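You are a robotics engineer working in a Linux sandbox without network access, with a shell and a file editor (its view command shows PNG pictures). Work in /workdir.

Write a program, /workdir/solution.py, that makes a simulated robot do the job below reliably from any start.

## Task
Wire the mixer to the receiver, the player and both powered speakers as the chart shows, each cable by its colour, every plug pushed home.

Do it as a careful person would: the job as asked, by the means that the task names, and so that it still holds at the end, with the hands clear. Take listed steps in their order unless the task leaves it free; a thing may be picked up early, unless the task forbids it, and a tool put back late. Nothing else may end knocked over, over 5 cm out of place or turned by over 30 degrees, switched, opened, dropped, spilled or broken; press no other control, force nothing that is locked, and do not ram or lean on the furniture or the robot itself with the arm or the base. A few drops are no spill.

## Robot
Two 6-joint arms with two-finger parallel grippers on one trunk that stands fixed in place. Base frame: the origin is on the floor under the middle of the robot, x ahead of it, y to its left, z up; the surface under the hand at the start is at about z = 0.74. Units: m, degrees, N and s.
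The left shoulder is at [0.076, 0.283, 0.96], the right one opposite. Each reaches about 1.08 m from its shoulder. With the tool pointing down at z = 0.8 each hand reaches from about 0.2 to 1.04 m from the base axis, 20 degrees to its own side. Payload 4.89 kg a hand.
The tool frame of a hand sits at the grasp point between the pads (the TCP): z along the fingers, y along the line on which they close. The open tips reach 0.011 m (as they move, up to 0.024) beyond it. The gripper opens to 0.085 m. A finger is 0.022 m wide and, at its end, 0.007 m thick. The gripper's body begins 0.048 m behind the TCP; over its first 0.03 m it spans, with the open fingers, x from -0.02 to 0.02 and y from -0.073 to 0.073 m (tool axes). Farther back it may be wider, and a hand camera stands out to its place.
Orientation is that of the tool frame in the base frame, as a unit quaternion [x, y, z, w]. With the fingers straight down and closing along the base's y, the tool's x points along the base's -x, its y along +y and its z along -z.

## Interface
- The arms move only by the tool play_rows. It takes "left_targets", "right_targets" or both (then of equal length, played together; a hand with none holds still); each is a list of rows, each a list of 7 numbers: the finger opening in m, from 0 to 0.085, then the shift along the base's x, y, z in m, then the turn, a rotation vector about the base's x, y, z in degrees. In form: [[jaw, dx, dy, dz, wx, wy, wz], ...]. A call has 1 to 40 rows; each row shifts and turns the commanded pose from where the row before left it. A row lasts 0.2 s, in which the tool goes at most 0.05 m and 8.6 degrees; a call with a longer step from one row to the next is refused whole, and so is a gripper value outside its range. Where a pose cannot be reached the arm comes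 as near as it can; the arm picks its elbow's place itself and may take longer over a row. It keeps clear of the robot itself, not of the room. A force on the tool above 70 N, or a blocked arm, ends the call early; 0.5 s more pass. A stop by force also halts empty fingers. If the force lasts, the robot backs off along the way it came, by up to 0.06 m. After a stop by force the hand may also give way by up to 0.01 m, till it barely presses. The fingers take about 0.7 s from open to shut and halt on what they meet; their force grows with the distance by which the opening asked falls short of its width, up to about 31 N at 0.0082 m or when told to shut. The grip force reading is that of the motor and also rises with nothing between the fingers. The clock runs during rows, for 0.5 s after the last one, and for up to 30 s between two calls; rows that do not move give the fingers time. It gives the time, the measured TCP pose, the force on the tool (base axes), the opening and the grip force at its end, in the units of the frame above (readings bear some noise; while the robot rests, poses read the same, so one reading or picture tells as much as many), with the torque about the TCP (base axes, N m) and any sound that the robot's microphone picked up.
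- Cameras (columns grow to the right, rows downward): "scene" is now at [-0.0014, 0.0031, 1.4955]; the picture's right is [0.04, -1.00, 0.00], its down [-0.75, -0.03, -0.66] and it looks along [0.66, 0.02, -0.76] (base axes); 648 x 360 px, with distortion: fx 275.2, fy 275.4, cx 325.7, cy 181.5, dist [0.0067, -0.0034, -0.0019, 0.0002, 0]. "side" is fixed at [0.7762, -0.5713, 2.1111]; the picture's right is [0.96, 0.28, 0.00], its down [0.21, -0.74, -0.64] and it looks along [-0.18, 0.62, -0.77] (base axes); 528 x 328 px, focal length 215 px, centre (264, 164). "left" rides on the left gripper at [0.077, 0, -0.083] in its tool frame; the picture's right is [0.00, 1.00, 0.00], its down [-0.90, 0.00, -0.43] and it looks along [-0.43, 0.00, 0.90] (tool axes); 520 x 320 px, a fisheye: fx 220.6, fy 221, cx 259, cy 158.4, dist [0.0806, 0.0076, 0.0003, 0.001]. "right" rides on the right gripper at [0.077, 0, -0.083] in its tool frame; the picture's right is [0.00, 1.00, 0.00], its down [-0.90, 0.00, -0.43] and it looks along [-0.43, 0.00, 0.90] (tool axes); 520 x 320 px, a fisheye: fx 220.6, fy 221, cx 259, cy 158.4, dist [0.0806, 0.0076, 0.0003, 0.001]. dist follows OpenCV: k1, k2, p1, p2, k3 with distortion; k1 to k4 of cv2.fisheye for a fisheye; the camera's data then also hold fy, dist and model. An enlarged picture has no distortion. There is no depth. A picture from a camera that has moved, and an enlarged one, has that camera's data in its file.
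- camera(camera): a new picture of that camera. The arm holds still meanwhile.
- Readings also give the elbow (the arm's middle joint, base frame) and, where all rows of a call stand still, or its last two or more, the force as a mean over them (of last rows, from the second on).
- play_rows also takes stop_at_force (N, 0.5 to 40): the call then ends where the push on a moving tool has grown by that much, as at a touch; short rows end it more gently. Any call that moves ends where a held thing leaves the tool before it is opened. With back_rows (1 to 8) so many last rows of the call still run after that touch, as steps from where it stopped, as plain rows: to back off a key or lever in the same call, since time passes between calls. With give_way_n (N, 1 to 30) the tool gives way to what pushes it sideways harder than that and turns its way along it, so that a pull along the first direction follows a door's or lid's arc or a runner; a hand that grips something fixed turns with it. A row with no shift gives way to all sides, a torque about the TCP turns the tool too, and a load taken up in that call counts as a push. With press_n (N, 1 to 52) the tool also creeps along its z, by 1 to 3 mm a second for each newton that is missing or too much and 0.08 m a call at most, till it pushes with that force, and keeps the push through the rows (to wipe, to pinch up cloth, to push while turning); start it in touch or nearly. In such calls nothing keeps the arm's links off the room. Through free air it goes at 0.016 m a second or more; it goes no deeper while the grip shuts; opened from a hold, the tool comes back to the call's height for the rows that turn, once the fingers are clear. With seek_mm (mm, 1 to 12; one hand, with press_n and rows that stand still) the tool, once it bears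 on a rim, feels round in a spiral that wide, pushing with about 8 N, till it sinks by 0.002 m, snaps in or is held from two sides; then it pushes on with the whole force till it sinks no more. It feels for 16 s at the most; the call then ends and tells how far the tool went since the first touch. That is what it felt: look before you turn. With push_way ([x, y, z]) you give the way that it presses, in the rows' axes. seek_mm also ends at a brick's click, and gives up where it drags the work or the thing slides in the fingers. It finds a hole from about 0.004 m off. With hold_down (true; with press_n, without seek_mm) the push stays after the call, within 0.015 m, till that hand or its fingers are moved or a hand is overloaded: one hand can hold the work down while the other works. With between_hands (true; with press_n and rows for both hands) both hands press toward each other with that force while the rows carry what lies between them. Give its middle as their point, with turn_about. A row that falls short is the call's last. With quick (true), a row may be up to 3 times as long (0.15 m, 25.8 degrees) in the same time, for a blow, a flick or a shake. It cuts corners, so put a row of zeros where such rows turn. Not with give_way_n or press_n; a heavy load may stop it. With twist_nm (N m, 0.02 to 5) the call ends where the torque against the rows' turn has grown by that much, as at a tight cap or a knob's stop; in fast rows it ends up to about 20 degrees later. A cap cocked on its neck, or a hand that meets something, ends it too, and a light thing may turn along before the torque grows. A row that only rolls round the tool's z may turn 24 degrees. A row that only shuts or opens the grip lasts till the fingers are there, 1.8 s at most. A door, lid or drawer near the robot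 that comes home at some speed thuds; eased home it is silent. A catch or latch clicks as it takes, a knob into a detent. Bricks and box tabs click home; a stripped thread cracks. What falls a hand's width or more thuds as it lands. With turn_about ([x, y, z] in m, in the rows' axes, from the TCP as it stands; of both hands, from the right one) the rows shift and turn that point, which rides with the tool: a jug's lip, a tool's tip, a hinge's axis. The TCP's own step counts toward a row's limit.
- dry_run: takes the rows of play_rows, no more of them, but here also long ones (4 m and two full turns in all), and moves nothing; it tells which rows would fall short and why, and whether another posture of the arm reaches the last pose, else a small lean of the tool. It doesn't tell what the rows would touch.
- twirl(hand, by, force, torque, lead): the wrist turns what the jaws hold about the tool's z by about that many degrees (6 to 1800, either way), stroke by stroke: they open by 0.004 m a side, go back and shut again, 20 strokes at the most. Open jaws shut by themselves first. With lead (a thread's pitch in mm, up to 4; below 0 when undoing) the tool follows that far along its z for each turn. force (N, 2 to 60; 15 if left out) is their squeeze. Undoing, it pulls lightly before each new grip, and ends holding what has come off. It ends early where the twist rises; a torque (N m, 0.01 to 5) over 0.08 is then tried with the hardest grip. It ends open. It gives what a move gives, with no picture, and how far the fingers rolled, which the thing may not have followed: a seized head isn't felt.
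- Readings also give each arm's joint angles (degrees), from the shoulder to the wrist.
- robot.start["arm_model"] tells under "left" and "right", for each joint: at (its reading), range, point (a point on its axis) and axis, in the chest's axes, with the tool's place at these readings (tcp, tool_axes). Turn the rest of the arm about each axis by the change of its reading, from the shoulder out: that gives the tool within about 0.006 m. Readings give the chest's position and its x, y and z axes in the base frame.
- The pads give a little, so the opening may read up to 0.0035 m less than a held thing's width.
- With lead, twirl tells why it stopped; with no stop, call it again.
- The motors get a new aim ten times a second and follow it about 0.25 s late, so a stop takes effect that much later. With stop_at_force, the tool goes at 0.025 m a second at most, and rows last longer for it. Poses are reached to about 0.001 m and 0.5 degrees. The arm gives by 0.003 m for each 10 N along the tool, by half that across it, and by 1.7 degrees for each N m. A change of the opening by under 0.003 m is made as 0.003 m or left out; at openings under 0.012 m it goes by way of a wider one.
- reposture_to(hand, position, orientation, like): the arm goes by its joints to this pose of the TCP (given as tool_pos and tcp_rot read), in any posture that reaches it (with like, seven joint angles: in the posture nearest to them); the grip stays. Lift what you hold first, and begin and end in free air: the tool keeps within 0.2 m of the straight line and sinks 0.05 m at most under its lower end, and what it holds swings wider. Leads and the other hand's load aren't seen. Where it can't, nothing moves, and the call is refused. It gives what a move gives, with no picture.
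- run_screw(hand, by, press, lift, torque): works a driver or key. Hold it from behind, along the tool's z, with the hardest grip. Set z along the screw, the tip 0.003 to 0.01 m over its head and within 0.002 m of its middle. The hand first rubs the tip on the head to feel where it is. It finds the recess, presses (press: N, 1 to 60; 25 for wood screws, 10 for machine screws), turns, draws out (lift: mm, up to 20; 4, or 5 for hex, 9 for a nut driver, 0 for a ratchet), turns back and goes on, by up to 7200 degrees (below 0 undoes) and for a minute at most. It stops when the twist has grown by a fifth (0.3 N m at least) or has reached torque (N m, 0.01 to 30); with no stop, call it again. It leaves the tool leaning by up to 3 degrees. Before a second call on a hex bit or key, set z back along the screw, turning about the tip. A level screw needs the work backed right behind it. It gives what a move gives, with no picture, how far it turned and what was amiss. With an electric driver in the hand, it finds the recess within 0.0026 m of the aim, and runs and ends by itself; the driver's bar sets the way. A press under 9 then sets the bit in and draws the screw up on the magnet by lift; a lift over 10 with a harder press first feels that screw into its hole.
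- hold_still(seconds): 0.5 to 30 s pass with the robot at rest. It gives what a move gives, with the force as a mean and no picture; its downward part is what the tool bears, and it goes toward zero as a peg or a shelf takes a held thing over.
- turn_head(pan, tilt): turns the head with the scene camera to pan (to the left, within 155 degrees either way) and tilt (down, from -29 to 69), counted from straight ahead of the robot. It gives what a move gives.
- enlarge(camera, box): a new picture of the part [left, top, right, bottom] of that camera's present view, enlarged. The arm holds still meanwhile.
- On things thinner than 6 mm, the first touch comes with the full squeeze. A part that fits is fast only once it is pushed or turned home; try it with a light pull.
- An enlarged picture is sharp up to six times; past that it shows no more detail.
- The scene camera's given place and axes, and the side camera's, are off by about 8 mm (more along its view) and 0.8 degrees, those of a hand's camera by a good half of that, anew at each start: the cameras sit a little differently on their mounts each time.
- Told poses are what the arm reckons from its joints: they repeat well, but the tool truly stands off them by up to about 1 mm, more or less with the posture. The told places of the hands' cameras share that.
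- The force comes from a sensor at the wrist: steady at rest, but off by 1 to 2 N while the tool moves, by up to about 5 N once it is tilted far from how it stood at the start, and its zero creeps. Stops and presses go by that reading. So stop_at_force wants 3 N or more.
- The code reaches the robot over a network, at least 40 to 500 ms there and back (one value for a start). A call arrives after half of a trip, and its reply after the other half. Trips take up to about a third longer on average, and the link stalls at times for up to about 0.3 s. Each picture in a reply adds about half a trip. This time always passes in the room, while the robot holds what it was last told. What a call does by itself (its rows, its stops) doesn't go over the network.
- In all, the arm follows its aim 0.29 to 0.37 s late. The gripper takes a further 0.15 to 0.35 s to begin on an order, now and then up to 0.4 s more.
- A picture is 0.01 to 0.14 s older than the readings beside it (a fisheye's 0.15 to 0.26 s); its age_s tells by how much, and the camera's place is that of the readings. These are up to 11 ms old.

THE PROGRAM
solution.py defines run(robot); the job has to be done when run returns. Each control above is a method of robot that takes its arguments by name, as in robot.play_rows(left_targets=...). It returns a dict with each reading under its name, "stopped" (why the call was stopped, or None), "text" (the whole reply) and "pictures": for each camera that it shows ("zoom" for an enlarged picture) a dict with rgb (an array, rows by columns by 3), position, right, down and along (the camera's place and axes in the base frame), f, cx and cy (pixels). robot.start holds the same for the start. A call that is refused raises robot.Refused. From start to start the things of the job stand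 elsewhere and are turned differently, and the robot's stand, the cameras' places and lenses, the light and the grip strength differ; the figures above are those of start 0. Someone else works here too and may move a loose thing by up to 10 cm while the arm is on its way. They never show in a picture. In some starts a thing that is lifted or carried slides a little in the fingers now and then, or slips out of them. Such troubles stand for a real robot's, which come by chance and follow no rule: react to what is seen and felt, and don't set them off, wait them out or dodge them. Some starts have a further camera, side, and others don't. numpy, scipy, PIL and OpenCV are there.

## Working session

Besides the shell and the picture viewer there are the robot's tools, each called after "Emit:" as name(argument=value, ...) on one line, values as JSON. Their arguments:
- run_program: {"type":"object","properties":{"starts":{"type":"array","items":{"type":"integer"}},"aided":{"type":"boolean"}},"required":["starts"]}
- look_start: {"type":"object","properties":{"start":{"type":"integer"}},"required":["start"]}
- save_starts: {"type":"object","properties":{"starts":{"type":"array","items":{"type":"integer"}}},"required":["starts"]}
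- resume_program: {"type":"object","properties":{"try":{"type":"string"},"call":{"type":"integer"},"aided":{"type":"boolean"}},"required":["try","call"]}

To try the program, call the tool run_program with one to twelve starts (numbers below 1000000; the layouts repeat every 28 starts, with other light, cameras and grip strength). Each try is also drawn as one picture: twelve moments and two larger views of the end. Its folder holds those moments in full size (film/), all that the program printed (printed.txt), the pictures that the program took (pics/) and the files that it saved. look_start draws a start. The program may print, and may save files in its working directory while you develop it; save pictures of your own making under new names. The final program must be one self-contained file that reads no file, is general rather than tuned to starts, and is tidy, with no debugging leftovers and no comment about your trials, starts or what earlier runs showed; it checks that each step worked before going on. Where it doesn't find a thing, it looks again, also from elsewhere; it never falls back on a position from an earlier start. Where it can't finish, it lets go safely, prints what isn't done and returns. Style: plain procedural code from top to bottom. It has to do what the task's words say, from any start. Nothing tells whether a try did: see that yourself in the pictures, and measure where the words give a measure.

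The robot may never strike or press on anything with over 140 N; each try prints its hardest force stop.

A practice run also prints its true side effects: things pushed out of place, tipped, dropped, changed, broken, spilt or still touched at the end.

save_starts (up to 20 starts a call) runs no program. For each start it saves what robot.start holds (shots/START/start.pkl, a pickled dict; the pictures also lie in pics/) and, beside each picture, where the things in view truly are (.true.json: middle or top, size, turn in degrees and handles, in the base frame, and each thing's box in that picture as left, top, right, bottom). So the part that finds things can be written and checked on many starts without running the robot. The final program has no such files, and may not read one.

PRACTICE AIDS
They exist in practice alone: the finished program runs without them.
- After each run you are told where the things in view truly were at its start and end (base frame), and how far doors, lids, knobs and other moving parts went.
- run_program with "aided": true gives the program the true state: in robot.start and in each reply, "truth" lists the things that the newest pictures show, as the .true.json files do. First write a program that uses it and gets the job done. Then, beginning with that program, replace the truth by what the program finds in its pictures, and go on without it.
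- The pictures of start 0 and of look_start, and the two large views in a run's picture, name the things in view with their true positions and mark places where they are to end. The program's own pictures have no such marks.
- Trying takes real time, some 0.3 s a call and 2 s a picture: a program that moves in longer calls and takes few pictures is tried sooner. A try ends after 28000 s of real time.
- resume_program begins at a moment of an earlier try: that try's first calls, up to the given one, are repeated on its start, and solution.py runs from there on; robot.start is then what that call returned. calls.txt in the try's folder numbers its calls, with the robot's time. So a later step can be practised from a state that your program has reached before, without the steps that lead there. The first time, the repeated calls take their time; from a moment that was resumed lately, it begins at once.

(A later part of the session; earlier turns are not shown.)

Emit:
run_program(starts=[108,109,110,111,112,116,119,123,132,133], aided=false)

```text
start 108: the program ran to its end; ended at 3215 s after 866 calls; force stops 0; side effects: none; picture: runs/021_start108/film.png
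truly, at the start (base frame, m): white cable middle [0.699, -0.209, 0.746]; white female plug middle [0.613, -0.068, 0.749], turned 24.0 degrees; white male plug middle [0.651, -0.054, 0.749], turned 26.0 degrees; orange cable middle [0.725, -0.221, 0.744]; orange female plug middle [0.698, -0.077, 0.75], turned -111.0 degrees; orange male plug middle [0.744, -0.082, 0.749], turned -172.0 degrees; yellow cable middle [0.716, 0.42, 0.743]; yellow female plug middle [0.661, 0.304, 0.749], turned 22.0 degrees; yellow male plug middle [0.701, 0.293, 0.749], turned 128.0 degrees; green cable middle [0.796, 0.345, 0.747]; green female plug middle [0.819, 0.268, 0.749], turned 150.0 degrees; green male plug middle [0.855, 0.246, 0.749], turned 9.0 degrees; purple cable middle [0.507, 0.47, 0.743]; purple jack plug middle [0.485, 0.334, 0.747], turned 18.0 degrees; purple jack plug middle [0.527, 0.334, 0.747], turned 165.0 degrees; demo mixer right output middle [0.627, 0.03, 0.78], slid to -0.0 (shut 0.0, open 0.0)
truly, at the end (base frame, m): white cable middle [0.724, 0.256, 0.813]; white female plug middle [0.628, 0.071, 0.802], turned 28.0 degrees; white male plug middle [0.816, 0.455, 0.846], turned 165.0 degrees; orange cable middle [0.677, -0.031, 0.847]; orange female plug middle [0.628, 0.03, 0.8], turned 77.0 degrees; orange male plug middle [0.816, -0.194, 0.844], turned -93.0 degrees; yellow cable middle [0.656, 0.141, 0.843]; yellow female plug middle [0.761, 0.177, 0.799], turned 89.0 degrees; yellow male plug middle [0.627, 0.23, 0.8], turned -88.0 degrees; green cable middle [0.655, 0.21, 0.802]; green female plug middle [0.761, 0.126, 0.799], turned 91.0 degrees; green male plug middle [0.628, 0.191, 0.8], turned 96.0 degrees; purple cable middle [0.617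, 0.063, 0.819]; purple jack plug middle [0.77, 0.047, 0.852], turned -91.0 degrees; purple jack plug middle [0.627, 0.15, 0.791], turned -179.0 degrees
truly, parts that move: demo mixer right output slides from 0 (shut) to 0 (open) mm: -0 at the start, -0 to -0 on the way, -0 at the end; demo mixer channel two socket slides from 0 (shut) to 0 (open) mm: -0 at the start, -0 to -0 on the way, -0 at the end; right demo speaker input slides from 0 (shut) to 0 (open) mm: 0 at the start, 0 to 0 on the way, 0 at the end; right demo speaker link output slides from 0 (shut) to 0 (open) mm: 0 at the start, 0 to 0 on the way, 0 at the end; demo mixer channel one socket slides from 0 (shut) to 0 (open) mm: -0 at the start, -0 to -0 on the way, -0 at the end; demo mixer left output slides from 0 (shut) to 0 (open) mm: -0 at the start, -0 to -0 on the way, -0 at the end; receiver output a slides from 0 (shut) to 0 (open) mm: 0 at the start, 0 to 0 on the way, -0 at the end; left demo speaker link output slides from 0 (shut) to 0 (open) mm: 0 at the start, 0 to 0 on the way, -0 at the end
At about 600 s a plug came out again.
At about 1148 s something slipped from the grip.
At about 1727 s something fell.
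All ten plugs are home.

start 109: the program ran to its end; ended at 1509 s after 395 calls; force stops 0; side effects: none; picture: runs/021_start109/film.png
truly, at the start (base frame, m): white cable middle [0.527, -0.243, 0.743]; white female plug middle [0.609, -0.102, 0.749], turned 135.0 degrees; white male plug middle [0.641, -0.127, 0.749], turned -32.0 degrees; orange cable middle [0.69, -0.2, 0.743]; orange female plug middle [0.74, -0.066, 0.749], turned 148.0 degrees; orange male plug middle [0.777, -0.086, 0.749], turned -17.0 degrees; yellow cable middle [0.659, 0.393, 0.743]; yellow female plug middle [0.648, 0.265, 0.749], turned 39.0 degrees; yellow male plug middle [0.689, 0.268, 0.749], turned 141.0 degrees; green cable middle [0.802, 0.325, 0.743]; green female plug middle [0.765, 0.206, 0.749], turned -2.0 degrees; green male plug middle [0.805, 0.194, 0.749], turned 34.0 degrees; purple cable middle [0.506, 0.411, 0.743]; purple jack plug middle [0.512, 0.274, 0.747], turned 29.0 degrees; purple jack plug middle [0.553, 0.282, 0.747], turned 176.0 degrees; demo mixer channel one socket middle [0.627, 0.18, 0.78], slid to -0.0 (shut 0.0, open 0.0)
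truly, at the end (base frame, m): white cable middle [0.718, 0.208, 0.819]; white female plug middle [0.628, 0.021, 0.8], turned 57.0 degrees; white male plug middle [0.816, 0.404, 0.844], turned 90.0 degrees; orange cable middle [0.663, -0.154, 0.816]; orange female plug middle [0.628, -0.019, 0.8], turned 62.0 degrees; orange male plug middle [0.816, -0.245, 0.845], turned -89.0 degrees; yellow cable middle [0.704, 0.203, 0.81]; yellow female plug middle [0.761, 0.128, 0.798], turned 91.0 degrees; yellow male plug middle [0.627, 0.18, 0.8], turned 180.0 degrees; green cable middle [0.623, 0.101, 0.828]; green female plug middle [0.761, 0.077, 0.799], turned 90.0 degrees; green male plug middle [0.627, 0.14, 0.8], turned -130.0 degrees; purple cable middle [0.619, 0.006, 0.83]; purple jack plug middle [0.77, -0.003, 0.852], turned -90.0 degrees; purple jack plug middle [0.627, 0.1, 0.791], turned 179.0 degrees
truly, parts that move: demo mixer channel one socket slides from 0 (shut) to 0 (open) mm: -0 at the start, -0 to -0 on the way, -0 at the end; demo mixer right output slides from 0 (shut) to 0 (open) mm: -0 at the start, -0 to -0 on the way, -0 at the end; right demo speaker input slides from 0 (shut) to 0 (open) mm: 0 at the start, 0 to 0 on the way, 0 at the end; right demo speaker link output slides from 0 (shut) to 0 (open) mm: 0 at the start, 0 to 0 on the way, 0 at the end; demo mixer channel two socket slides from 0 (shut) to 0 (open) mm: -0 at the start, -0 to -0 on the way, -0 at the end; demo mixer left output slides from 0 (shut) to 0 (open) mm: -0 at the start, -0 to -0 on the way, -0 at the end; left demo speaker link output slides from 0 (shut) to 0 (open) mm: 0 at the start, 0 to 0 on the way, 0 at the end; left demo speaker input slides from 0 (shut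) to 0 (open) mm: 0 at the start, 0 to 0 on the way, 0 at the end
At about 459 s something fell.
All ten plugs are home.

start 110: the program ran to its end; ended at 2119 s after 533 calls; force stops 0; side effects: none; picture: runs/021_start110/film.png
truly, at the start (base frame, m): white cable middle [0.733, -0.345, 0.743]; white female plug middle [0.697, -0.187, 0.749], turned -174.0 degrees; white male plug middle [0.727, -0.182, 0.749], turned 23.0 degrees; orange cable middle [0.799, -0.212, 0.743]; orange female plug middle [0.815, -0.071, 0.749], turned 162.0 degrees; orange male plug middle [0.856, -0.079, 0.749], turned -1.0 degrees; yellow cable middle [0.794, 0.344, 0.743]; yellow female plug middle [0.767, 0.219, 0.749], turned 29.0 degrees; yellow male plug middle [0.808, 0.217, 0.749], turned 142.0 degrees; green cable middle [0.892, 0.254, 0.743]; green female plug middle [0.936, 0.139, 0.749], turned 35.0 degrees; green male plug middle [0.976, 0.155, 0.749], turned 39.0 degrees; purple cable middle [0.625, 0.369, 0.743]; purple jack plug middle [0.582, 0.239, 0.747], turned 9.0 degrees; purple jack plug middle [0.623, 0.232, 0.747], turned 156.0 degrees; demo mixer right output middle [0.727, -0.07, 0.78], slid to -0.0 (shut 0.0, open 0.0)
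truly, at the end (base frame, m): white cable middle [0.805, 0.163, 0.848]; white female plug middle [0.728, -0.029, 0.8], turned 88.0 degrees; white male plug middle [0.916, 0.354, 0.845], turned -88.0 degrees; orange cable middle [0.759, -0.201, 0.857]; orange female plug middle [0.727, -0.07, 0.8], turned 68.0 degrees; orange male plug middle [0.916, -0.294, 0.846], turned 72.0 degrees; yellow cable middle [0.721, 0.062, 0.838]; yellow female plug middle [0.861, 0.077, 0.799], turned -91.0 degrees; yellow male plug middle [0.727, 0.13, 0.8], turned 138.0 degrees; green cable middle [0.727, 0.06, 0.823]; green female plug middle [0.86, 0.028, 0.798], turned 87.0 degrees; green male plug middle [0.727, 0.09, 0.8], turned -162.0 degrees; purple cable middle [0.726, -0.037, 0.829]; purple jack plug middle [0.727, 0.05, 0.791], turned 175.0 degrees; purple jack plug middle [0.87, -0.053, 0.852], turned 90.0 degrees
truly, parts that move: demo mixer right output slides from 0 (shut) to 0 (open) mm: -0 at the start, -0 to -0 on the way, -0 at the end; demo mixer channel one socket slides from 0 (shut) to 0 (open) mm: -0 at the start, -0 to -0 on the way, -0 at the end; right demo speaker input slides from 0 (shut) to 0 (open) mm: 0 at the start, 0 to 0 on the way, 0 at the end; right demo speaker link output slides from 0 (shut) to 0 (open) mm: 0 at the start, 0 to 0 on the way, 0 at the end; demo mixer left output slides from 0 (shut) to 0 (open) mm: -0 at the start, -0 to -0 on the way, -0 at the end; demo mixer channel two socket slides from 0 (shut) to 0 (open) mm: -0 at the start, -0 to -0 on the way, -0 at the end; receiver output a slides from 0 (shut) to 0 (open) mm: 0 at the start, 0 to 0 on the way, 0 at the end; left demo speaker link output slides from 0 (shut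) to 0 (open) mm: 0 at the start, 0 to 0 on the way, 0 at the end
All ten plugs are home.

start 111: the program ran to its end; ended at 2676 s after 766 calls; force stops 0; side effects: none; picture: runs/021_start111/film.png
truly, at the start (base frame, m): white cable middle [0.654, -0.32, 0.743]; white female plug middle [0.617, -0.162, 0.749], turned 178.0 degrees; white male plug middle [0.658, -0.157, 0.749], turned 14.0 degrees; orange cable middle [0.714, -0.214, 0.743]; orange female plug middle [0.699, -0.071, 0.749], turned 174.0 degrees; orange male plug middle [0.74, -0.073, 0.749], turned 7.0 degrees; yellow cable middle [0.638, 0.384, 0.746]; yellow female plug middle [0.669, 0.257, 0.749], turned -157.0 degrees; yellow male plug middle [0.707, 0.278, 0.749], turned -160.0 degrees; green cable middle [0.739, 0.292, 0.743]; green female plug middle [0.752, 0.165, 0.749], turned 117.0 degrees; green male plug middle [0.793, 0.176, 0.749], turned 164.0 degrees; purple cable middle [0.625, 0.383, 0.746]; purple jack plug middle [0.555, 0.262, 0.747], turned -22.0 degrees; purple jack plug middle [0.606, 0.247, 0.747], turned -40.0 degrees; left demo speaker input middle [0.836, 0.355, 0.845], slid to 0.0 (shut 0.0, open 0.0)
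truly, at the end (base frame, m): white cable middle [0.702, 0.16, 0.802]; white female plug middle [0.627, -0.029, 0.8], turned 7.0 degrees; white male plug middle [0.816, 0.356, 0.844], turned -86.0 degrees; orange cable middle [0.664, -0.206, 0.809]; orange female plug middle [0.628, -0.07, 0.8], turned 62.0 degrees; orange male plug middle [0.816, -0.296, 0.844], turned -85.0 degrees; yellow cable middle [0.619, 0.062, 0.828]; yellow female plug middle [0.761, 0.076, 0.798], turned -94.0 degrees; yellow male plug middle [0.628, 0.13, 0.8], turned -179.0 degrees; green cable middle [0.625, 0.062, 0.824]; green female plug middle [0.761, 0.027, 0.798], turned 90.0 degrees; green male plug middle [0.627, 0.09, 0.8], turned -86.0 degrees; purple cable middle [0.62, -0.045, 0.824]; purple jack plug middle [0.77, -0.053, 0.852], turned -91.0 degrees; purple jack plug middle [0.627, 0.05, 0.791], turned -173.0 degrees
truly, parts that move: left demo speaker input slides from 0 (shut) to 0 (open) mm: 0 at the start, 0 to 0 on the way, -0 at the end; demo mixer right output slides from 0 (shut) to 0 (open) mm: -0 at the start, -0 to -0 on the way, -0 at the end; demo mixer channel one socket slides from 0 (shut) to 0 (open) mm: -0 at the start, -0 to -0 on the way, -0 at the end; right demo speaker input slides from 0 (shut) to 0 (open) mm: 0 at the start, 0 to 0 on the way, 0 at the end; right demo speaker link output slides from 0 (shut) to 0 (open) mm: 0 at the start, 0 to 0 on the way, 0 at the end; demo mixer left output slides from 0 (shut) to 0 (open) mm: -0 at the start, -0 to -0 on the way, -0 at the end; demo mixer channel two socket slides from 0 (shut) to 0 (open) mm: -0 at the start, -0 to -0 on the way, -0 at the end; left demo speaker link output slides from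 0 (shut) to 0 (open) mm: 0 at the start, 0 to 0 on the way, 0 at the end
At about 467 s something fell.
All ten plugs are home.

start 112: the program ran to its end; ended at 2536 s after 635 calls; force stops 0; side effects: none; picture: runs/021_start112/film.png
truly, at the start (base frame, m): white cable middle [0.714, -0.254, 0.743]; white female plug middle [0.66, -0.1, 0.749], turned -175.0 degrees; white male plug middle [0.701, -0.092, 0.749], turned 19.0 degrees; orange cable middle [0.743, -0.336, 0.744]; orange female plug middle [0.7, -0.208, 0.749], turned -169.0 degrees; orange male plug middle [0.737, -0.191, 0.749], turned 148.0 degrees; yellow cable middle [0.653, 0.36, 0.743]; yellow female plug middle [0.617, 0.237, 0.749], turned 25.0 degrees; yellow male plug middle [0.658, 0.231, 0.749], turned 137.0 degrees; green cable middle [0.76, 0.305, 0.743]; green female plug middle [0.74, 0.198, 0.749], turned -9.0 degrees; green male plug middle [0.777, 0.177, 0.749], turned 9.0 degrees; purple cable middle [0.559, 0.379, 0.743]; purple jack plug middle [0.518, 0.248, 0.747], turned 9.0 degrees; purple jack plug middle [0.559, 0.241, 0.747], turned 156.0 degrees; left demo speaker input middle [0.786, 0.355, 0.845], slid to 0.0 (shut 0.0, open 0.0)
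truly, at the end (base frame, m): white cable middle [0.661, 0.119, 0.85]; white female plug middle [0.577, -0.031, 0.801], turned 118.0 degrees; white male plug middle [0.766, 0.355, 0.845], turned -90.0 degrees; orange cable middle [0.649, -0.144, 0.837]; orange female plug middle [0.578, -0.07, 0.8], turned 84.0 degrees; orange male plug middle [0.766, -0.295, 0.845], turned 90.0 degrees; yellow cable middle [0.591, 0.043, 0.849]; yellow female plug middle [0.711, 0.077, 0.799], turned -90.0 degrees; yellow male plug middle [0.577, 0.13, 0.8], turned 161.0 degrees; green cable middle [0.586, 0.026, 0.844]; green female plug middle [0.711, 0.027, 0.798], turned 93.0 degrees; green male plug middle [0.577, 0.09, 0.8], turned -175.0 degrees; purple cable middle [0.57, -0.04, 0.831]; purple jack plug middle [0.577, 0.05, 0.791], turned -176.0 degrees; purple jack plug middle [0.72, -0.053, 0.852], turned 90.0 degrees
truly, parts that move: left demo speaker input slides from 0 (shut) to 0 (open) mm: 0 at the start, 0 to 0.1 on the way, 0 at the end; demo mixer right output slides from 0 (shut) to 0 (open) mm: -0 at the start, -0 to -0 on the way, -0 at the end; demo mixer channel one socket slides from 0 (shut) to 0 (open) mm: -0 at the start, -0 to -0 on the way, -0 at the end; right demo speaker input slides from 0 (shut) to 0 (open) mm: 0 at the start, 0 to 0 on the way, 0 at the end; right demo speaker link output slides from 0 (shut) to 0 (open) mm: 0 at the start, 0 to 0 on the way, 0 at the end; demo mixer left output slides from 0 (shut) to 0 (open) mm: -0 at the start, -0 to -0 on the way, -0 at the end; demo mixer channel two socket slides from 0 (shut) to 0 (open) mm: -0 at the start, -0 to -0 on the way, -0 at the end; receiver output a slides from 0 (shut)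 to 0 (open) mm: 0 at the start, 0 to 0 on the way, -0 at the end
All ten plugs are home.

start 116: the program ran to its end; ended at 2901 s after 799 calls; force stops 0; side effects: none; picture: runs/021_start116/film.png
truly, at the start (base frame, m): white cable middle [0.674, -0.211, 0.745]; white female plug middle [0.637, -0.053, 0.749], turned -3.0 degrees; white male plug middle [0.683, -0.048, 0.75], turned -1.0 degrees; orange cable middle [0.715, -0.064, 0.743]; orange female plug middle [0.765, 0.07, 0.749], turned 145.0 degrees; orange male plug middle [0.801, 0.05, 0.749], turned -21.0 degrees; yellow cable middle [0.766, 0.448, 0.743]; yellow female plug middle [0.711, 0.331, 0.749], turned 17.0 degrees; yellow male plug middle [0.752, 0.32, 0.749], turned 129.0 degrees; green cable middle [0.832, 0.399, 0.743]; green female plug middle [0.815, 0.272, 0.749], turned 47.0 degrees; green male plug middle [0.857, 0.273, 0.749], turned 151.0 degrees; purple cable middle [0.545, 0.475, 0.743]; purple jack plug middle [0.596, 0.347, 0.747], turned 153.0 degrees; purple jack plug middle [0.632, 0.368, 0.747], turned -159.0 degrees; demo mixer channel one socket middle [0.677, 0.23, 0.78], slid to -0.0 (shut 0.0, open 0.0)
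truly, at the end (base frame, m): white cable middle [0.686, 0.285, 0.844]; white female plug middle [0.677, 0.072, 0.801], turned -8.0 degrees; white male plug middle [0.866, 0.455, 0.845], turned 90.0 degrees; orange cable middle [0.746, -0.091, 0.832]; orange female plug middle [0.677, 0.03, 0.8], turned -46.0 degrees; orange male plug middle [0.866, -0.195, 0.845], turned -77.0 degrees; yellow cable middle [0.723, 0.147, 0.86]; yellow female plug middle [0.811, 0.177, 0.798], turned 94.0 degrees; yellow male plug middle [0.677, 0.23, 0.8], turned -142.0 degrees; green cable middle [0.683, 0.203, 0.841]; green female plug middle [0.811, 0.128, 0.798], turned 89.0 degrees; green male plug middle [0.677, 0.19, 0.8], turned 97.0 degrees; purple cable middle [0.69, 0.05, 0.838]; purple jack plug middle [0.82, 0.047, 0.852], turned -90.0 degrees; purple jack plug middle [0.677, 0.15, 0.791], turned 179.0 degrees
truly, parts that move: demo mixer channel one socket slides from 0 (shut) to 0 (open) mm: -0 at the start, -0 to -0 on the way, -0 at the end; demo mixer channel two socket slides from 0 (shut) to 0 (open) mm: -0 at the start, -0 to -0 on the way, -0 at the end; right demo speaker input slides from 0 (shut) to 0 (open) mm: 0 at the start, 0 to 0.1 on the way, 0 at the end; right demo speaker link output slides from 0 (shut) to 0 (open) mm: 0 at the start, 0 to 0 on the way, 0 at the end; demo mixer left output slides from 0 (shut) to 0 (open) mm: -0 at the start, -0 to -0 on the way, -0 at the end; left demo speaker link output slides from 0 (shut) to 0 (open) mm: 0 at the start, 0 to 0 on the way, -0 at the end; left demo speaker input slides from 0 (shut) to 0 (open) mm: 0 at the start, 0 to 0.1 on the way, 0 at the end; demo mixer right output slides from 0 (shut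) to 0 (open) mm: -0 at the start, -0 to -0 on the way, -0 at the end
At about 1550 s a plug came out again.
At about 2398 s a plug came out again.
All ten plugs are home.

start 119: the program ran to its end; ended at 2336 s after 567 calls; force stops 0; side effects: none; picture: runs/021_start119/film.png
truly, at the start (base frame, m): white cable middle [0.591, -0.301, 0.743]; white female plug middle [0.567, -0.14, 0.749], turned 174.0 degrees; white male plug middle [0.608, -0.139, 0.749], turned 8.0 degrees; orange cable middle [0.787, -0.256, 0.743]; orange female plug middle [0.792, -0.113, 0.749], turned 166.0 degrees; orange male plug middle [0.832, -0.12, 0.749], turned 1.0 degrees; yellow cable middle [0.681, 0.418, 0.743]; yellow female plug middle [0.653, 0.293, 0.749], turned 29.0 degrees; yellow male plug middle [0.695, 0.291, 0.749], turned 142.0 degrees; green cable middle [0.796, 0.35, 0.743]; green female plug middle [0.792, 0.226, 0.749], turned 15.0 degrees; green male plug middle [0.835, 0.225, 0.749], turned 23.0 degrees; purple cable middle [0.513, 0.425, 0.743]; purple jack plug middle [0.522, 0.288, 0.747], turned 31.0 degrees; purple jack plug middle [0.563, 0.297, 0.747], turned 178.0 degrees; left demo speaker input middle [0.836, 0.405, 0.845], slid to 0.0 (shut 0.0, open 0.0)
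truly, at the end (base frame, m): white cable middle [0.725, 0.24, 0.836]; white female plug middle [0.628, 0.021, 0.8], turned 56.0 degrees; white male plug middle [0.815, 0.404, 0.844], turned 90.0 degrees; orange cable middle [0.662, -0.149, 0.805]; orange female plug middle [0.628, -0.019, 0.801], turned 46.0 degrees; orange male plug middle [0.816, -0.244, 0.844], turned 87.0 degrees; yellow cable middle [0.629, 0.106, 0.83]; yellow female plug middle [0.761, 0.127, 0.799], turned -90.0 degrees; yellow male plug middle [0.628, 0.18, 0.8], turned 177.0 degrees; green cable middle [0.617, 0.101, 0.826]; green female plug middle [0.761, 0.077, 0.798], turned 90.0 degrees; green male plug middle [0.627, 0.14, 0.8], turned -44.0 degrees; purple cable middle [0.619, 0.005, 0.83]; purple jack plug middle [0.77, -0.003, 0.852], turned -91.0 degrees; purple jack plug middle [0.627, 0.1, 0.791], turned -178.0 degrees
truly, parts that move: left demo speaker input slides from 0 (shut) to 0 (open) mm: 0 at the start, 0 to 0 on the way, 0 at the end; demo mixer right output slides from 0 (shut) to 0 (open) mm: -0 at the start, -0 to -0 on the way, -0 at the end; demo mixer channel one socket slides from 0 (shut) to 0 (open) mm: -0 at the start, -0 to -0 on the way, -0 at the end; right demo speaker input slides from 0 (shut) to 0 (open) mm: 0 at the start, 0 to 0 on the way, -0 at the end; right demo speaker link output slides from 0 (shut) to 0 (open) mm: 0 at the start, 0 to 0 on the way, 0 at the end; demo mixer channel two socket slides from 0 (shut) to 0 (open) mm: -0 at the start, -0 to -0 on the way, -0 at the end; demo mixer left output slides from 0 (shut) to 0 (open) mm: -0 at the start, -0 to -0 on the way, -0 at the end; left demo speaker link output slides from 0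 (shut) to 0 (open) mm: 0 at the start, 0 to 0 on the way, 0 at the end
All ten plugs are home.

start 123: the program ran to its end; ended at 1688 s after 437 calls; force stops 0; side effects: none; picture: runs/021_start123/film.png
truly, at the start (base frame, m): white cable middle [0.706, -0.351, 0.743]; white female plug middle [0.677, -0.19, 0.749], turned 176.0 degrees; white male plug middle [0.718, -0.188, 0.749], turned 10.0 degrees; orange cable middle [0.811, -0.316, 0.743]; orange female plug middle [0.765, -0.18, 0.749], turned -174.0 degrees; orange male plug middle [0.806, -0.173, 0.749], turned 21.0 degrees; yellow cable middle [0.805, 0.257, 0.743]; yellow female plug middle [0.76, 0.137, 0.749], turned 19.0 degrees; yellow male plug middle [0.801, 0.129, 0.749], turned 135.0 degrees; green cable middle [0.848, 0.277, 0.745]; green female plug middle [0.862, 0.157, 0.749], turned 13.0 degrees; green male plug middle [0.903, 0.159, 0.749], turned 24.0 degrees; purple cable middle [0.663, 0.331, 0.743]; purple jack plug middle [0.562, 0.237, 0.747], turned -20.0 degrees; purple jack plug middle [0.595, 0.211, 0.747], turned 127.0 degrees; demo mixer right output middle [0.677, -0.07, 0.78], slid to -0.0 (shut 0.0, open 0.0)
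truly, at the end (base frame, m): white cable middle [0.744, 0.168, 0.845]; white female plug middle [0.677, -0.029, 0.8], turned -6.0 degrees; white male plug middle [0.866, 0.355, 0.845], turned 90.0 degrees; orange cable middle [0.703, -0.216, 0.815]; orange female plug middle [0.678, -0.071, 0.801], turned 10.0 degrees; orange male plug middle [0.866, -0.295, 0.845], turned -88.0 degrees; yellow cable middle [0.678, 0.154, 0.817]; yellow female plug middle [0.811, 0.078, 0.798], turned -91.0 degrees; yellow male plug middle [0.677, 0.13, 0.8], turned -171.0 degrees; green cable middle [0.748, 0.064, 0.793]; green female plug middle [0.811, 0.026, 0.799], turned 95.0 degrees; green male plug middle [0.676, 0.091, 0.8], turned -14.0 degrees; purple cable middle [0.669, -0.045, 0.825]; purple jack plug middle [0.82, -0.053, 0.852], turned -91.0 degrees; purple jack plug middle [0.677, 0.05, 0.791], turned -179.0 degrees
truly, parts that move: demo mixer right output slides from 0 (shut) to 0 (open) mm: -0 at the start, -0 to -0 on the way, -0 at the end; demo mixer channel one socket slides from 0 (shut) to 0 (open) mm: -0 at the start, -0 to -0 on the way, -0 at the end; right demo speaker input slides from 0 (shut) to 0 (open) mm: 0 at the start, 0 to 0 on the way, 0 at the end; right demo speaker link output slides from 0 (shut) to 0 (open) mm: 0 at the start, 0 to 0 on the way, 0 at the end; demo mixer left output slides from 0 (shut) to 0 (open) mm: -0 at the start, -0 to -0 on the way, -0 at the end; demo mixer channel two socket slides from 0 (shut) to 0 (open) mm: -0 at the start, -0 to -0 on the way, -0 at the end; receiver output a slides from 0 (shut) to 0 (open) mm: 0 at the start, 0 to 0 on the way, 0 at the end; left demo speaker link output slides from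 0 (shut) to 0 (open) mm: 0 at the start, 0 to 0 on the way, 0 at the end
All ten plugs are home.

start 132: the program ran to its end; ended at 1851 s after 476 calls; force stops 0; side effects: none; picture: runs/021_start132/film.png
truly, at the start (base frame, m): white cable middle [0.572, -0.245, 0.743]; white female plug middle [0.553, -0.083, 0.749], turned 173.0 degrees; white male plug middle [0.594, -0.083, 0.749], turned 7.0 degrees; orange cable middle [0.734, -0.22, 0.743]; orange female plug middle [0.71, -0.079, 0.749], turned 178.0 degrees; orange male plug middle [0.752, -0.078, 0.749], turned 13.0 degrees; yellow cable middle [0.682, 0.484, 0.743]; yellow female plug middle [0.664, 0.357, 0.749], turned 33.0 degrees; yellow male plug middle [0.705, 0.357, 0.749], turned 146.0 degrees; green cable middle [0.775, 0.361, 0.743]; green female plug middle [0.709, 0.251, 0.749], turned 24.0 degrees; green male plug middle [0.748, 0.236, 0.749], turned 127.0 degrees; purple cable middle [0.488, 0.473, 0.743]; purple jack plug middle [0.485, 0.336, 0.747], turned 26.0 degrees; purple jack plug middle [0.527, 0.342, 0.747], turned 173.0 degrees; demo mixer right output middle [0.627, 0.03, 0.78], slid to -0.0 (shut 0.0, open 0.0)
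truly, at the end (base frame, m): white cable middle [0.671, 0.234, 0.847]; white female plug middle [0.627, 0.071, 0.8], turned 68.0 degrees; white male plug middle [0.816, 0.454, 0.845], turned 93.0 degrees; orange cable middle [0.716, -0.075, 0.865]; orange female plug middle [0.628, 0.029, 0.8], turned 91.0 degrees; orange male plug middle [0.815, -0.194, 0.844], turned -59.0 degrees; yellow cable middle [0.62, 0.163, 0.818]; yellow female plug middle [0.761, 0.177, 0.799], turned -89.0 degrees; yellow male plug middle [0.628, 0.23, 0.8], turned 177.0 degrees; green cable middle [0.722, 0.18, 0.796]; green female plug middle [0.761, 0.126, 0.798], turned 94.0 degrees; green male plug middle [0.629, 0.19, 0.8], turned -149.0 degrees; purple cable middle [0.623, 0.072, 0.824]; purple jack plug middle [0.77, 0.047, 0.852], turned -91.0 degrees; purple jack plug middle [0.627, 0.15, 0.791], turned -179.0 degrees
truly, parts that move: demo mixer right output slides from 0 (shut) to 0 (open) mm: -0 at the start, -0 to -0 on the way, -0 at the end; demo mixer channel two socket slides from 0 (shut) to 0 (open) mm: -0 at the start, -0 to -0 on the way, -0 at the end; right demo speaker input slides from 0 (shut) to 0 (open) mm: 0 at the start, 0 to 0 on the way, -0 at the end; right demo speaker link output slides from 0 (shut) to 0 (open) mm: 0 at the start, 0 to 0 on the way, 0 at the end; demo mixer channel one socket slides from 0 (shut) to 0 (open) mm: -0 at the start, -0 to -0 on the way, -0 at the end; demo mixer left output slides from 0 (shut) to 0 (open) mm: -0 at the start, -0 to -0 on the way, -0 at the end; left demo speaker link output slides from 0 (shut) to 0 (open) mm: 0 at the start, 0 to 0 on the way, 0 at the end; left demo speaker input slides from 0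 (shut) to 0 (open) mm: 0 at the start, 0 to 0 on the way, -0 at the end
At about 1201 s something fell.
At about 1201 s something slipped from the grip.
All ten plugs are home.

start 133: the program ran to its end; ended at 1963 s after 488 calls; force stops 0; side effects: none; picture: runs/021_start133/film.png
truly, at the start (base frame, m): white cable middle [0.496, -0.358, 0.743]; white female plug middle [0.575, -0.215, 0.749], turned -35.0 degrees; white male plug middle [0.608, -0.24, 0.749], turned -35.0 degrees; orange cable middle [0.793, -0.392, 0.743]; orange female plug middle [0.739, -0.267, 0.749], turned -157.0 degrees; orange male plug middle [0.775, -0.247, 0.749], turned 176.0 degrees; yellow cable middle [0.675, 0.328, 0.745]; yellow female plug middle [0.66, 0.202, 0.749], turned 0.0 degrees; yellow male plug middle [0.701, 0.202, 0.749], turned 4.0 degrees; green cable middle [0.802, 0.255, 0.743]; green female plug middle [0.776, 0.13, 0.749], turned 14.0 degrees; green male plug middle [0.817, 0.127, 0.749], turned 145.0 degrees; purple cable middle [0.603, 0.296, 0.748]; purple jack plug middle [0.532, 0.181, 0.747], turned -24.0 degrees; purple jack plug middle [0.561, 0.165, 0.747], turned -23.0 degrees; right demo speaker input middle [0.836, -0.345, 0.845], slid to 0.0 (shut 0.0, open 0.0)
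truly, at the end (base frame, m): white cable middle [0.643, 0.126, 0.86]; white female plug middle [0.628, -0.079, 0.8], turned -6.0 degrees; white male plug middle [0.816, 0.305, 0.844], turned -86.0 degrees; orange cable middle [0.663, -0.25, 0.809]; orange female plug middle [0.627, -0.12, 0.8], turned 50.0 degrees; orange male plug middle [0.816, -0.345, 0.846], turned -94.0 degrees; yellow cable middle [0.622, 0.078, 0.806]; yellow female plug middle [0.761, 0.028, 0.799], turned -90.0 degrees; yellow male plug middle [0.627, 0.08, 0.8], turned 166.0 degrees; green cable middle [0.636, 0.045, 0.845]; green female plug middle [0.76, -0.021, 0.8], turned 83.0 degrees; green male plug middle [0.627, 0.04, 0.8], turned 92.0 degrees; purple cable middle [0.634, -0.091, 0.83]; purple jack plug middle [0.627, 0.0, 0.791], turned -154.0 degrees; purple jack plug middle [0.77, -0.103, 0.852], turned 90.0 degrees
truly, parts that move: right demo speaker input slides from 0 (shut) to 0 (open) mm: 0 at the start, 0 to 0 on the way, -0 at the end; demo mixer right output slides from 0 (shut) to 0 (open) mm: -0 at the start, -0 to -0 on the way, -0 at the end; right demo speaker link output slides from 0 (shut) to 0 (open) mm: 0 at the start, 0 to 0 on the way, 0 at the end; demo mixer left output slides from 0 (shut) to 0 (open) mm: -0 at the start, -0 to -0 on the way, -0 at the end; demo mixer channel two socket slides from 0 (shut) to 0 (open) mm: -0 at the start, -0 to -0 on the way, -0 at the end; left demo speaker link output slides from 0 (shut) to 0 (open) mm: 0 at the start, 0 to 0 on the way, 0 at the end; left demo speaker input slides from 0 (shut) to 0 (open) mm: 0 at the start, 0 to 0 on the way, 0 at the end; receiver output b slides from 0 (shut) to 0 (open)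 mm: 0 at the start, 0 to 0 on the way, 0 at the end
All ten plugs are home.
```

View /workdir/runs/021_start108/film.png

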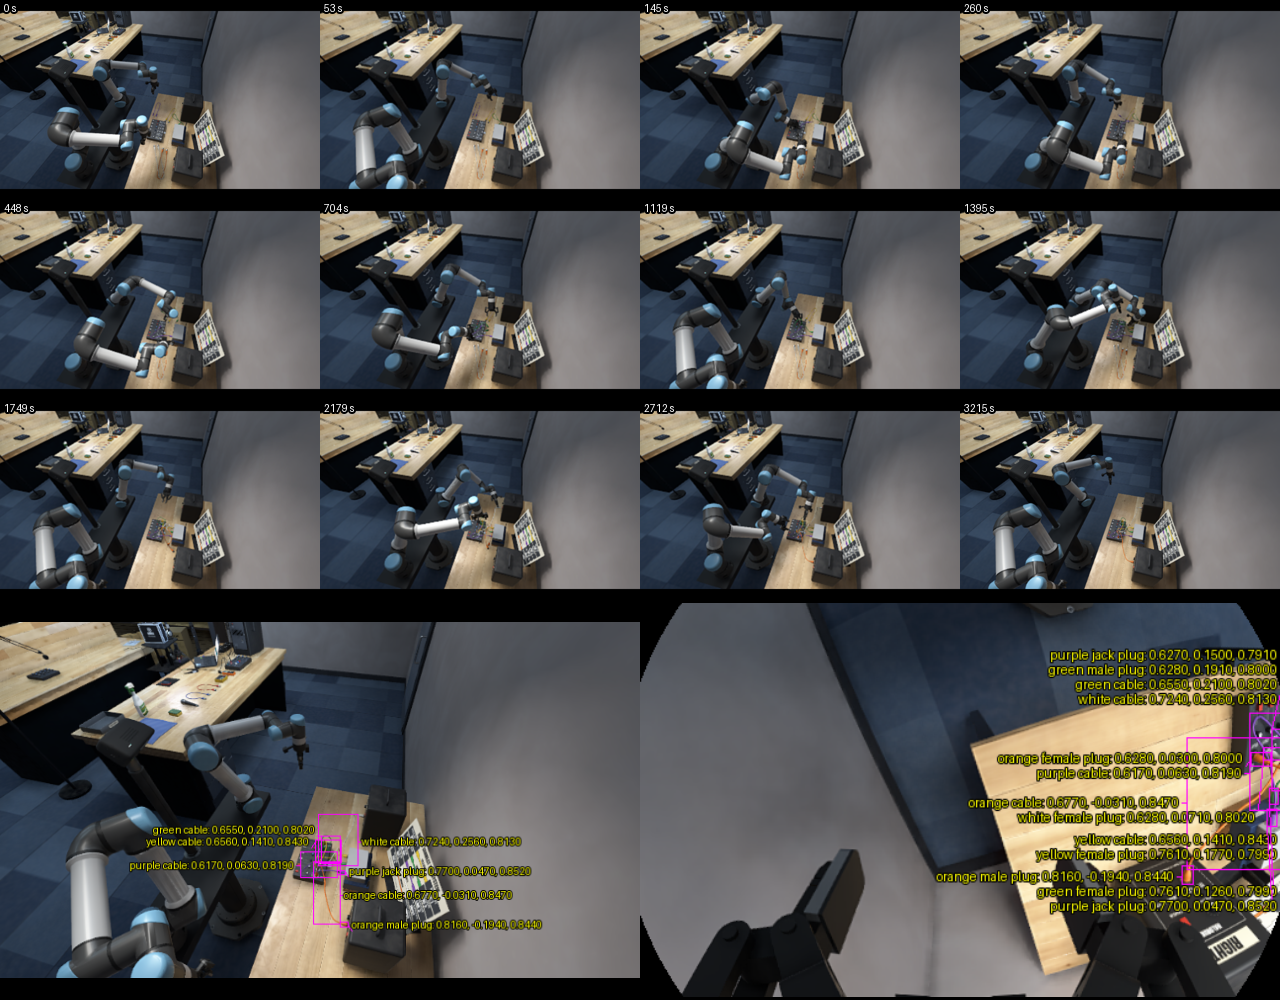

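View /workdir/runs/021_start133/film.png

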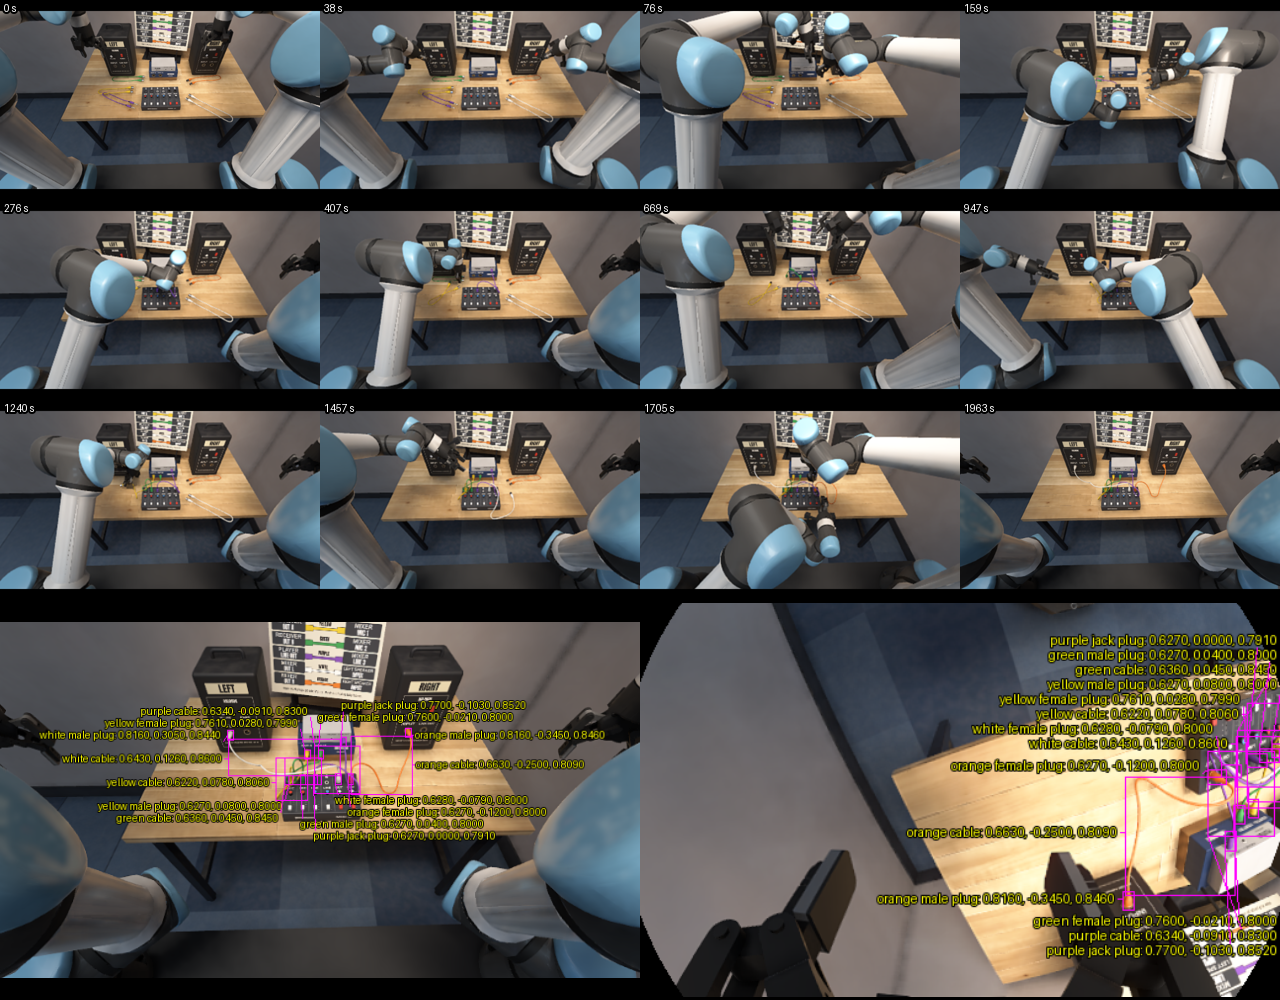

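View /workdir/runs/021_start116/film.png

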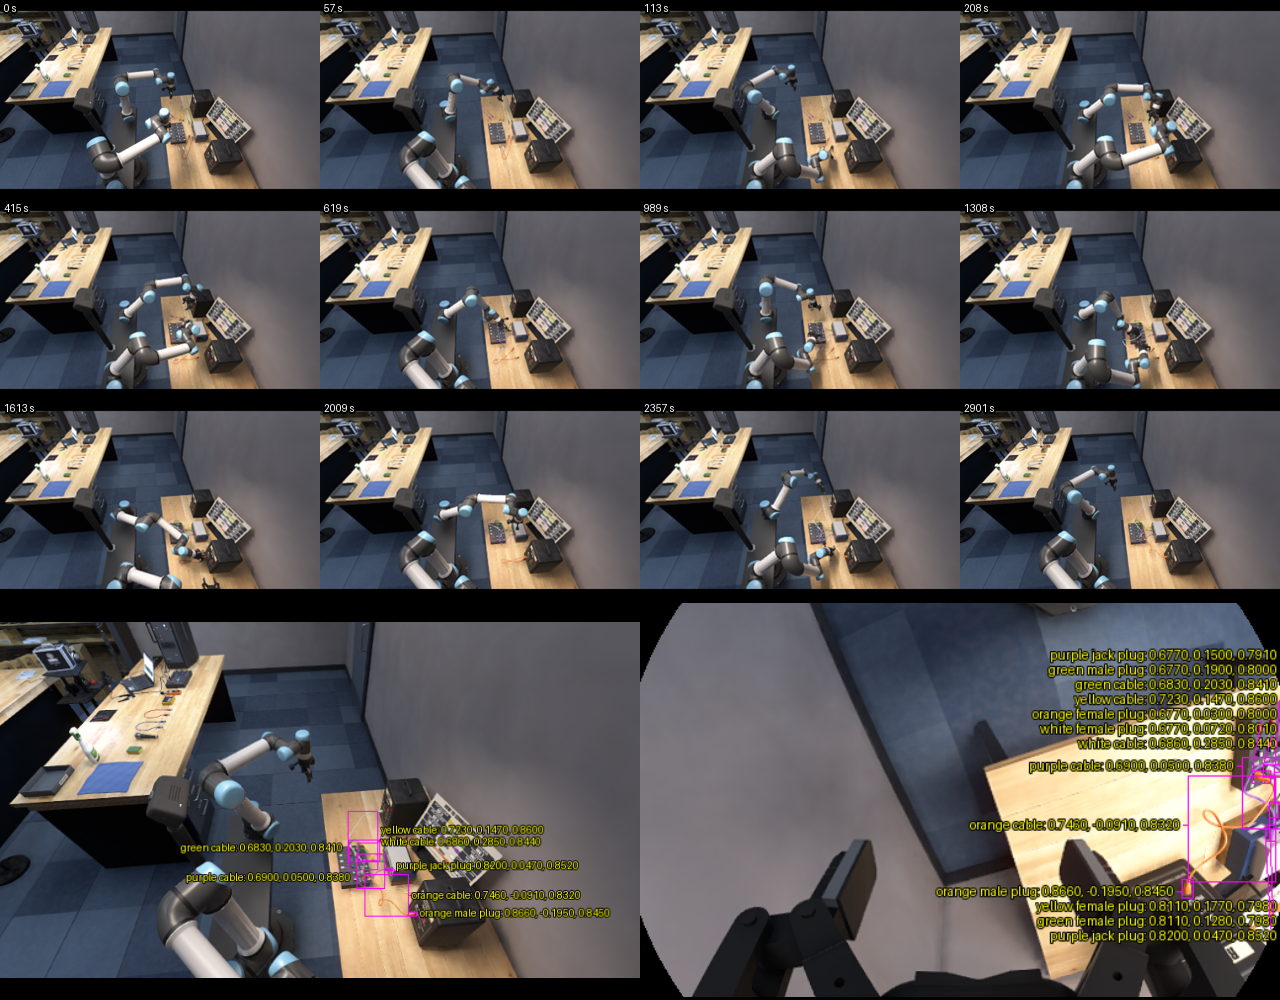

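```bash
cd /workdir && ls runs/021_start108 runs/021_start108/film && ls runs/021_start108/pics | tail -30 && tail -40 runs/021_start108/calls.txt | cut -c1-160; sed -n 1405,1416p solution.py; sed -n 1500,1640p solution.py
```

```text
runs/021_start108:
calls.txt
film
film.png
pics
printed.txt
solution.py

runs/021_start108/film:
00_0s.png
01_53s.png
02_145s.png
03_260s.png
04_448s.png
05_704s.png
06_1119s.png
07_1395s.png
08_1749s.png
09_2179s.png
10_2712s.png
11_3215s.png
884_zoom.json
884_zoom.png
889_zoom.json
889_zoom.png
892_zoom.json
892_zoom.png
899_zoom.json
899_zoom.png
902_zoom.json
902_zoom.png
904_zoom.json
904_zoom.png
907_zoom.json
907_zoom.png
910_zoom.json
910_zoom.png
913_zoom.json
913_zoom.png
915_zoom.json
915_zoom.png
918_zoom.json
918_zoom.png
920_zoom.json
920_zoom.png
925_zoom.json
925_zoom.png
928_zoom.json
928_zoom.png
930_zoom.json
930_zoom.png
827 3073.2 s play_rows
828 3080.5 s play_rows
829 3081.9 s play_rows
830 3089.3 s play_rows
831 3110.0 s play_rows
832 3112.0 s play_rows
833 3112.1 s enlarge
834 3119.6 s play_rows
835 3123.3 s play_rows
836 3123.3 s enlarge
837 3127.6 s play_rows
838 3127.6 s enlarge
839 3131.0 s play_rows
840 3132.7 s play_rows
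841 3132.7 s enlarge
842 3136.9 s play_rows
843 3138.8 s play_rows
844 3138.8 s enlarge
845 3141.7 s play_rows
846 3143.7 s play_rows
847 3143.8 s enlarge
848 3158.5 s play_rows
849 3158.6 s enlarge
850 3160.2 s play_rows
851 3162.2 s play_rows
852 3162.3 s enlarge
853 3173.1 s play_rows
854 3173.1 s enlarge
855 3183.3 s play_rows
856 3186.8 s play_rows
857 3188.8 s play_rows
858 3188.8 s enlarge
859 3198.1 s play_rows
860 3199.8 s play_rows
861 3199.8 s enlarge
862 3202.4 s play_rows
863 3202.5 s enlarge
864 3205.2 s play_rows
865 3211.2 s play_rows
866 3214.9 s play_rows
VIEW_VARIANTS = [(0, 1), (40, 1), (-40, 1), (15, 0.7), (-20, 1.4), (-55, 0.75), (60, 1.2)]

# A plug that seems to stand out of its socket by less than this is home.
HOME = 0.0017

# A plug that seems to have crept out by more than this is pressed again; the crowded XLR plugs show less exactly.
CREEP = {**dict.fromkeys(("MIC 1", "MIC 2", "OUT L", "OUT R", "OUT A", "OUT B"), 0.0016),
         **dict.fromkeys(("LINE 3", "LINE OUT", "left INPUT", "right INPUT"), 0.0011)}


def open_sockets(world, colour):
    return [socket for socket in WIRING[colour] if socket not in world["seated"]]
        return [world["stuck"].pop(colour)]
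    spots = list(carry(world["devices"]["mixer"], SEARCH_SPOTS))
    last = world["last seen"].get(colour, spots[0])
    spots = [last + 0.2 * (spots[2] - last)] + sorted(spots, key=lambda spot: np.linalg.norm(spot - last))
    forget(world, colour, last)
    for count in range(len(spots) + 1):
        survey_cables(world, spots.pop(0), count + max(world["fruitless"][colour] - 2, 0))
        plugs, cable = world["plugs"][colour], world["cables"].get(colour, NOTHING)
        if len(plugs) == len(open_sockets(world, colour)):
            return plugs
        guess = unseen_plug(world, colour)
        if (plugs and count >= 1) or (guess and count >= 2) or not spots:
            break
        if count == 0 and len(cable) > 8:
            spots.insert(0, (cable.mean(0) + plug_middle(guess[0])) / 2 if guess else cable.mean(0))
    return plugs + guess


def look_at_face(world, hands, plug, way):
    """The gender that a close picture of an XLR plug's face shows, or None."""
    low = plug["tip"] - 0.008 * side_axes(plug["axis"])[0] + 0.002 * plug["axis"]
    view = look(world, hands, low, 0.055, way, 0.22)
    gender = view and read_gender(world, view, plug)
    return gender


def tell_genders(world, plugs):
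    """Notes the genders of an XLR cable's loose plugs, if one of their faces can be seen."""
    for plug in plugs:
        if "quality" in plug and not any(other.get("gender") for other in plugs):
            plug["gender"] = look_at_face(world, HANDS, plug, plug["axis"] + 0.9 * side_axes(plug["axis"])[0])
    for plug, other in itertools.permutations(plugs, 2):
        if other.get("gender"):
            plug["gender"] = "male" if other["gender"] == "female" else "female"


def sockets_for(world, plug):
    """The free sockets that this plug may be meant for."""
    output, inlet = WIRING[plug["colour"]]
    free = open_sockets(world, plug["colour"])
    if "socket" in plug:
        return [plug["socket"]]
    return {"female": [output], "male": [inlet]}.get(plug.get("gender"), free) if len(free) > 1 else free


def aligned(world, view, name):
    """The view, shifted so that the rims of a device's sockets lie just where the picture shows them."""
    pose, eye = device_pose(world, name), camera_pose(world, view)[:3, 3]
    first, second = side_axes(pose[:3, :3] @ DEVICES[name]["faces"])
    spokes = np.array([np.cos(k) * first + np.sin(k) * second for k in np.arange(32) * np.pi / 16])
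    rims, darker = [], []
    for kind, place in DEVICES[name]["marks"].values():
        if kind != "knob":
            rims.append(carry(pose, place) + RINGS[kind][kind != "hole"] * spokes)
            darker.append(-spokes if kind == "hole" else spokes)
    rims, darker = np.concatenate(rims), np.concatenate(darker)
    shown = line_is_free(world, eye, rims + 0.004 * unit(eye - rims), plug_balls(world["seated"].values()))
    shifts = plane_grid(0, *side_axes(unit(pose[:3, 3] - eye)), 0.002, 0.0001).reshape(-1, 1, 3)
    bright = np.log(view["rgb"].mean(-1) + 20)
    inner, outer = (sample(bright, project(world, view, rims + by * darker + shifts)) for by in (-0.0008, 0.0008))
    score = np.clip(inner - outer, -0.5, 1) @ shown - 500 * np.linalg.norm(shifts[:, 0], axis=1)
    return {**view, "tool": shifted(view["tool"], -shifts[np.argsort(score)[-8:], 0].mean(0))}


def plug_in_socket(world, views, socket):
    """The plug that was pushed into a socket as the pictures show it, with how far it stands out."""
    views = [aligned(world, view, HOME_OF[socket]) for view in views]
    home = seated_plug(world, world["pushed"][socket], socket)
    plugs = [{**home, "tip": home["tip"] - out * home["axis"]}
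             for out in np.arange(0, KIND[home["colour"]]["depth"], 0.001)]
    plug = max(plugs, key=lambda plug: likeness(world, views, plug))
    plug = fit_plug(world, sorted(views, key=lambda view: likeness(world, [view], plug))[-4:], plug, 0.001, 2)
    return {**plug, "socket": socket, "out": (home["tip"] - plug["tip"]) @ home["axis"]}


def lies_loose(world, plug):
    """Whether the plug that ought to be at this place is found loose, close by or elsewhere."""
    colour = plug["colour"]
    forget(world, colour, plug_tail(plug))
    survey_cables(world, plug_middle(plug))
    near = [np.linalg.norm(plug_middle(other) - plug_middle(plug)) < 0.06 for other in world["plugs"][colour]]
    return any(near) or len(near) == len(open_sockets(world, colour))


def review_socket(world, views, socket, popped):
    """Sets the record of a socket by what the pictures show, and takes more of them where they leave doubt."""
    colour, plug = world["pushed"][socket], plug_in_socket(world, views, socket)
    home = seated_plug(world, colour, socket)
    if plug["quality"] < SURE or plug["out"] > CREEP[socket]:
        more = look_round(world, plug_middle(home), 0.075, ((-0.2, 1, 0.7), (-1, 0, 0.35), (-0.2, -1, 0.7)), 0.28)
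        plug = plug_in_socket(world, views + more, socket)
    was_home = world["seated"].pop(socket, None)
    if was_home and plug["quality"] < SURE and lies_loose(world, home):
        return
    if plug["quality"] < (0.3 if not was_home else FAINT if popped else 0.07):
        return
    if plug["out"] > (0.0045 if was_home else HOME):
        world["stuck"][colour] = plug
        return
    world["seated"][socket] = home
    if plug["out"] > CREEP[socket] + 0.001 * world["pressed"].count(socket):
        world["crept"].append(plug)


def review_sockets(world):
    """Looks whether the plugs that have been pushed in are home, have crept out, are stuck half way or are gone."""
    popped = "pop" in world["heard"]
    world.update(heard=set(), recheck=False, stuck={}, crept=[])
    for names in (("left speaker",), ("mixer", "receiver", "player"), ("right speaker",)):
        sockets = [socket for socket in world["pushed"] if HOME_OF[socket] in names]
        if sockets:
            places = np.array([plug_middle(seated_plug(world, world["pushed"][socket], socket)) for socket in sockets])
            middle = (places.min(0) + places.max(0)) / 2
            radius = max(np.linalg.norm(places - middle, axis=1).max() + 0.03, 0.1)
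            views = look_round(world, middle, radius, ((-0.6, 0.7, 0.7), (-0.6, -0.7, 0.7), (-1, 0, 0.8)), 0.36)
            for socket in sockets if len(views) > 1 else ():
                review_socket(world, views, socket, popped)


# ---------------------------------------------------------------- handling plugs

def held_plug(world, hand):
    return outer_plug(tool_pose(world, hand), world["held"][hand])


def let_go(world, hand, distance):
    """Opens the fingers a little and draws the hand back."""
    width = world["held"].pop(hand)["width"]
    set_jaw(world, hand, min(max(world["reading"][hand + "_width"] + 0.008, width + 0.008, 0.018), OPEN))
    withdraw(world, hand, distance)


def check_place(world, hand, plug):
    """The plug as the hand's camera sees it now from close by, or None if it isn't there."""
    view = snapshot(world, hand, plug_middle(plug), 0.05)
    sight = across(camera_pose(world, view)[:3, 3] - plug["tip"], plug["axis"])
    seen = match_plug(world, view, plug, sight, 0.002, 4)
    if seen["quality"] > FAINT:
        return settled(world, seen)
    world["denied"].append(plug_middle(plug))
    return None
```

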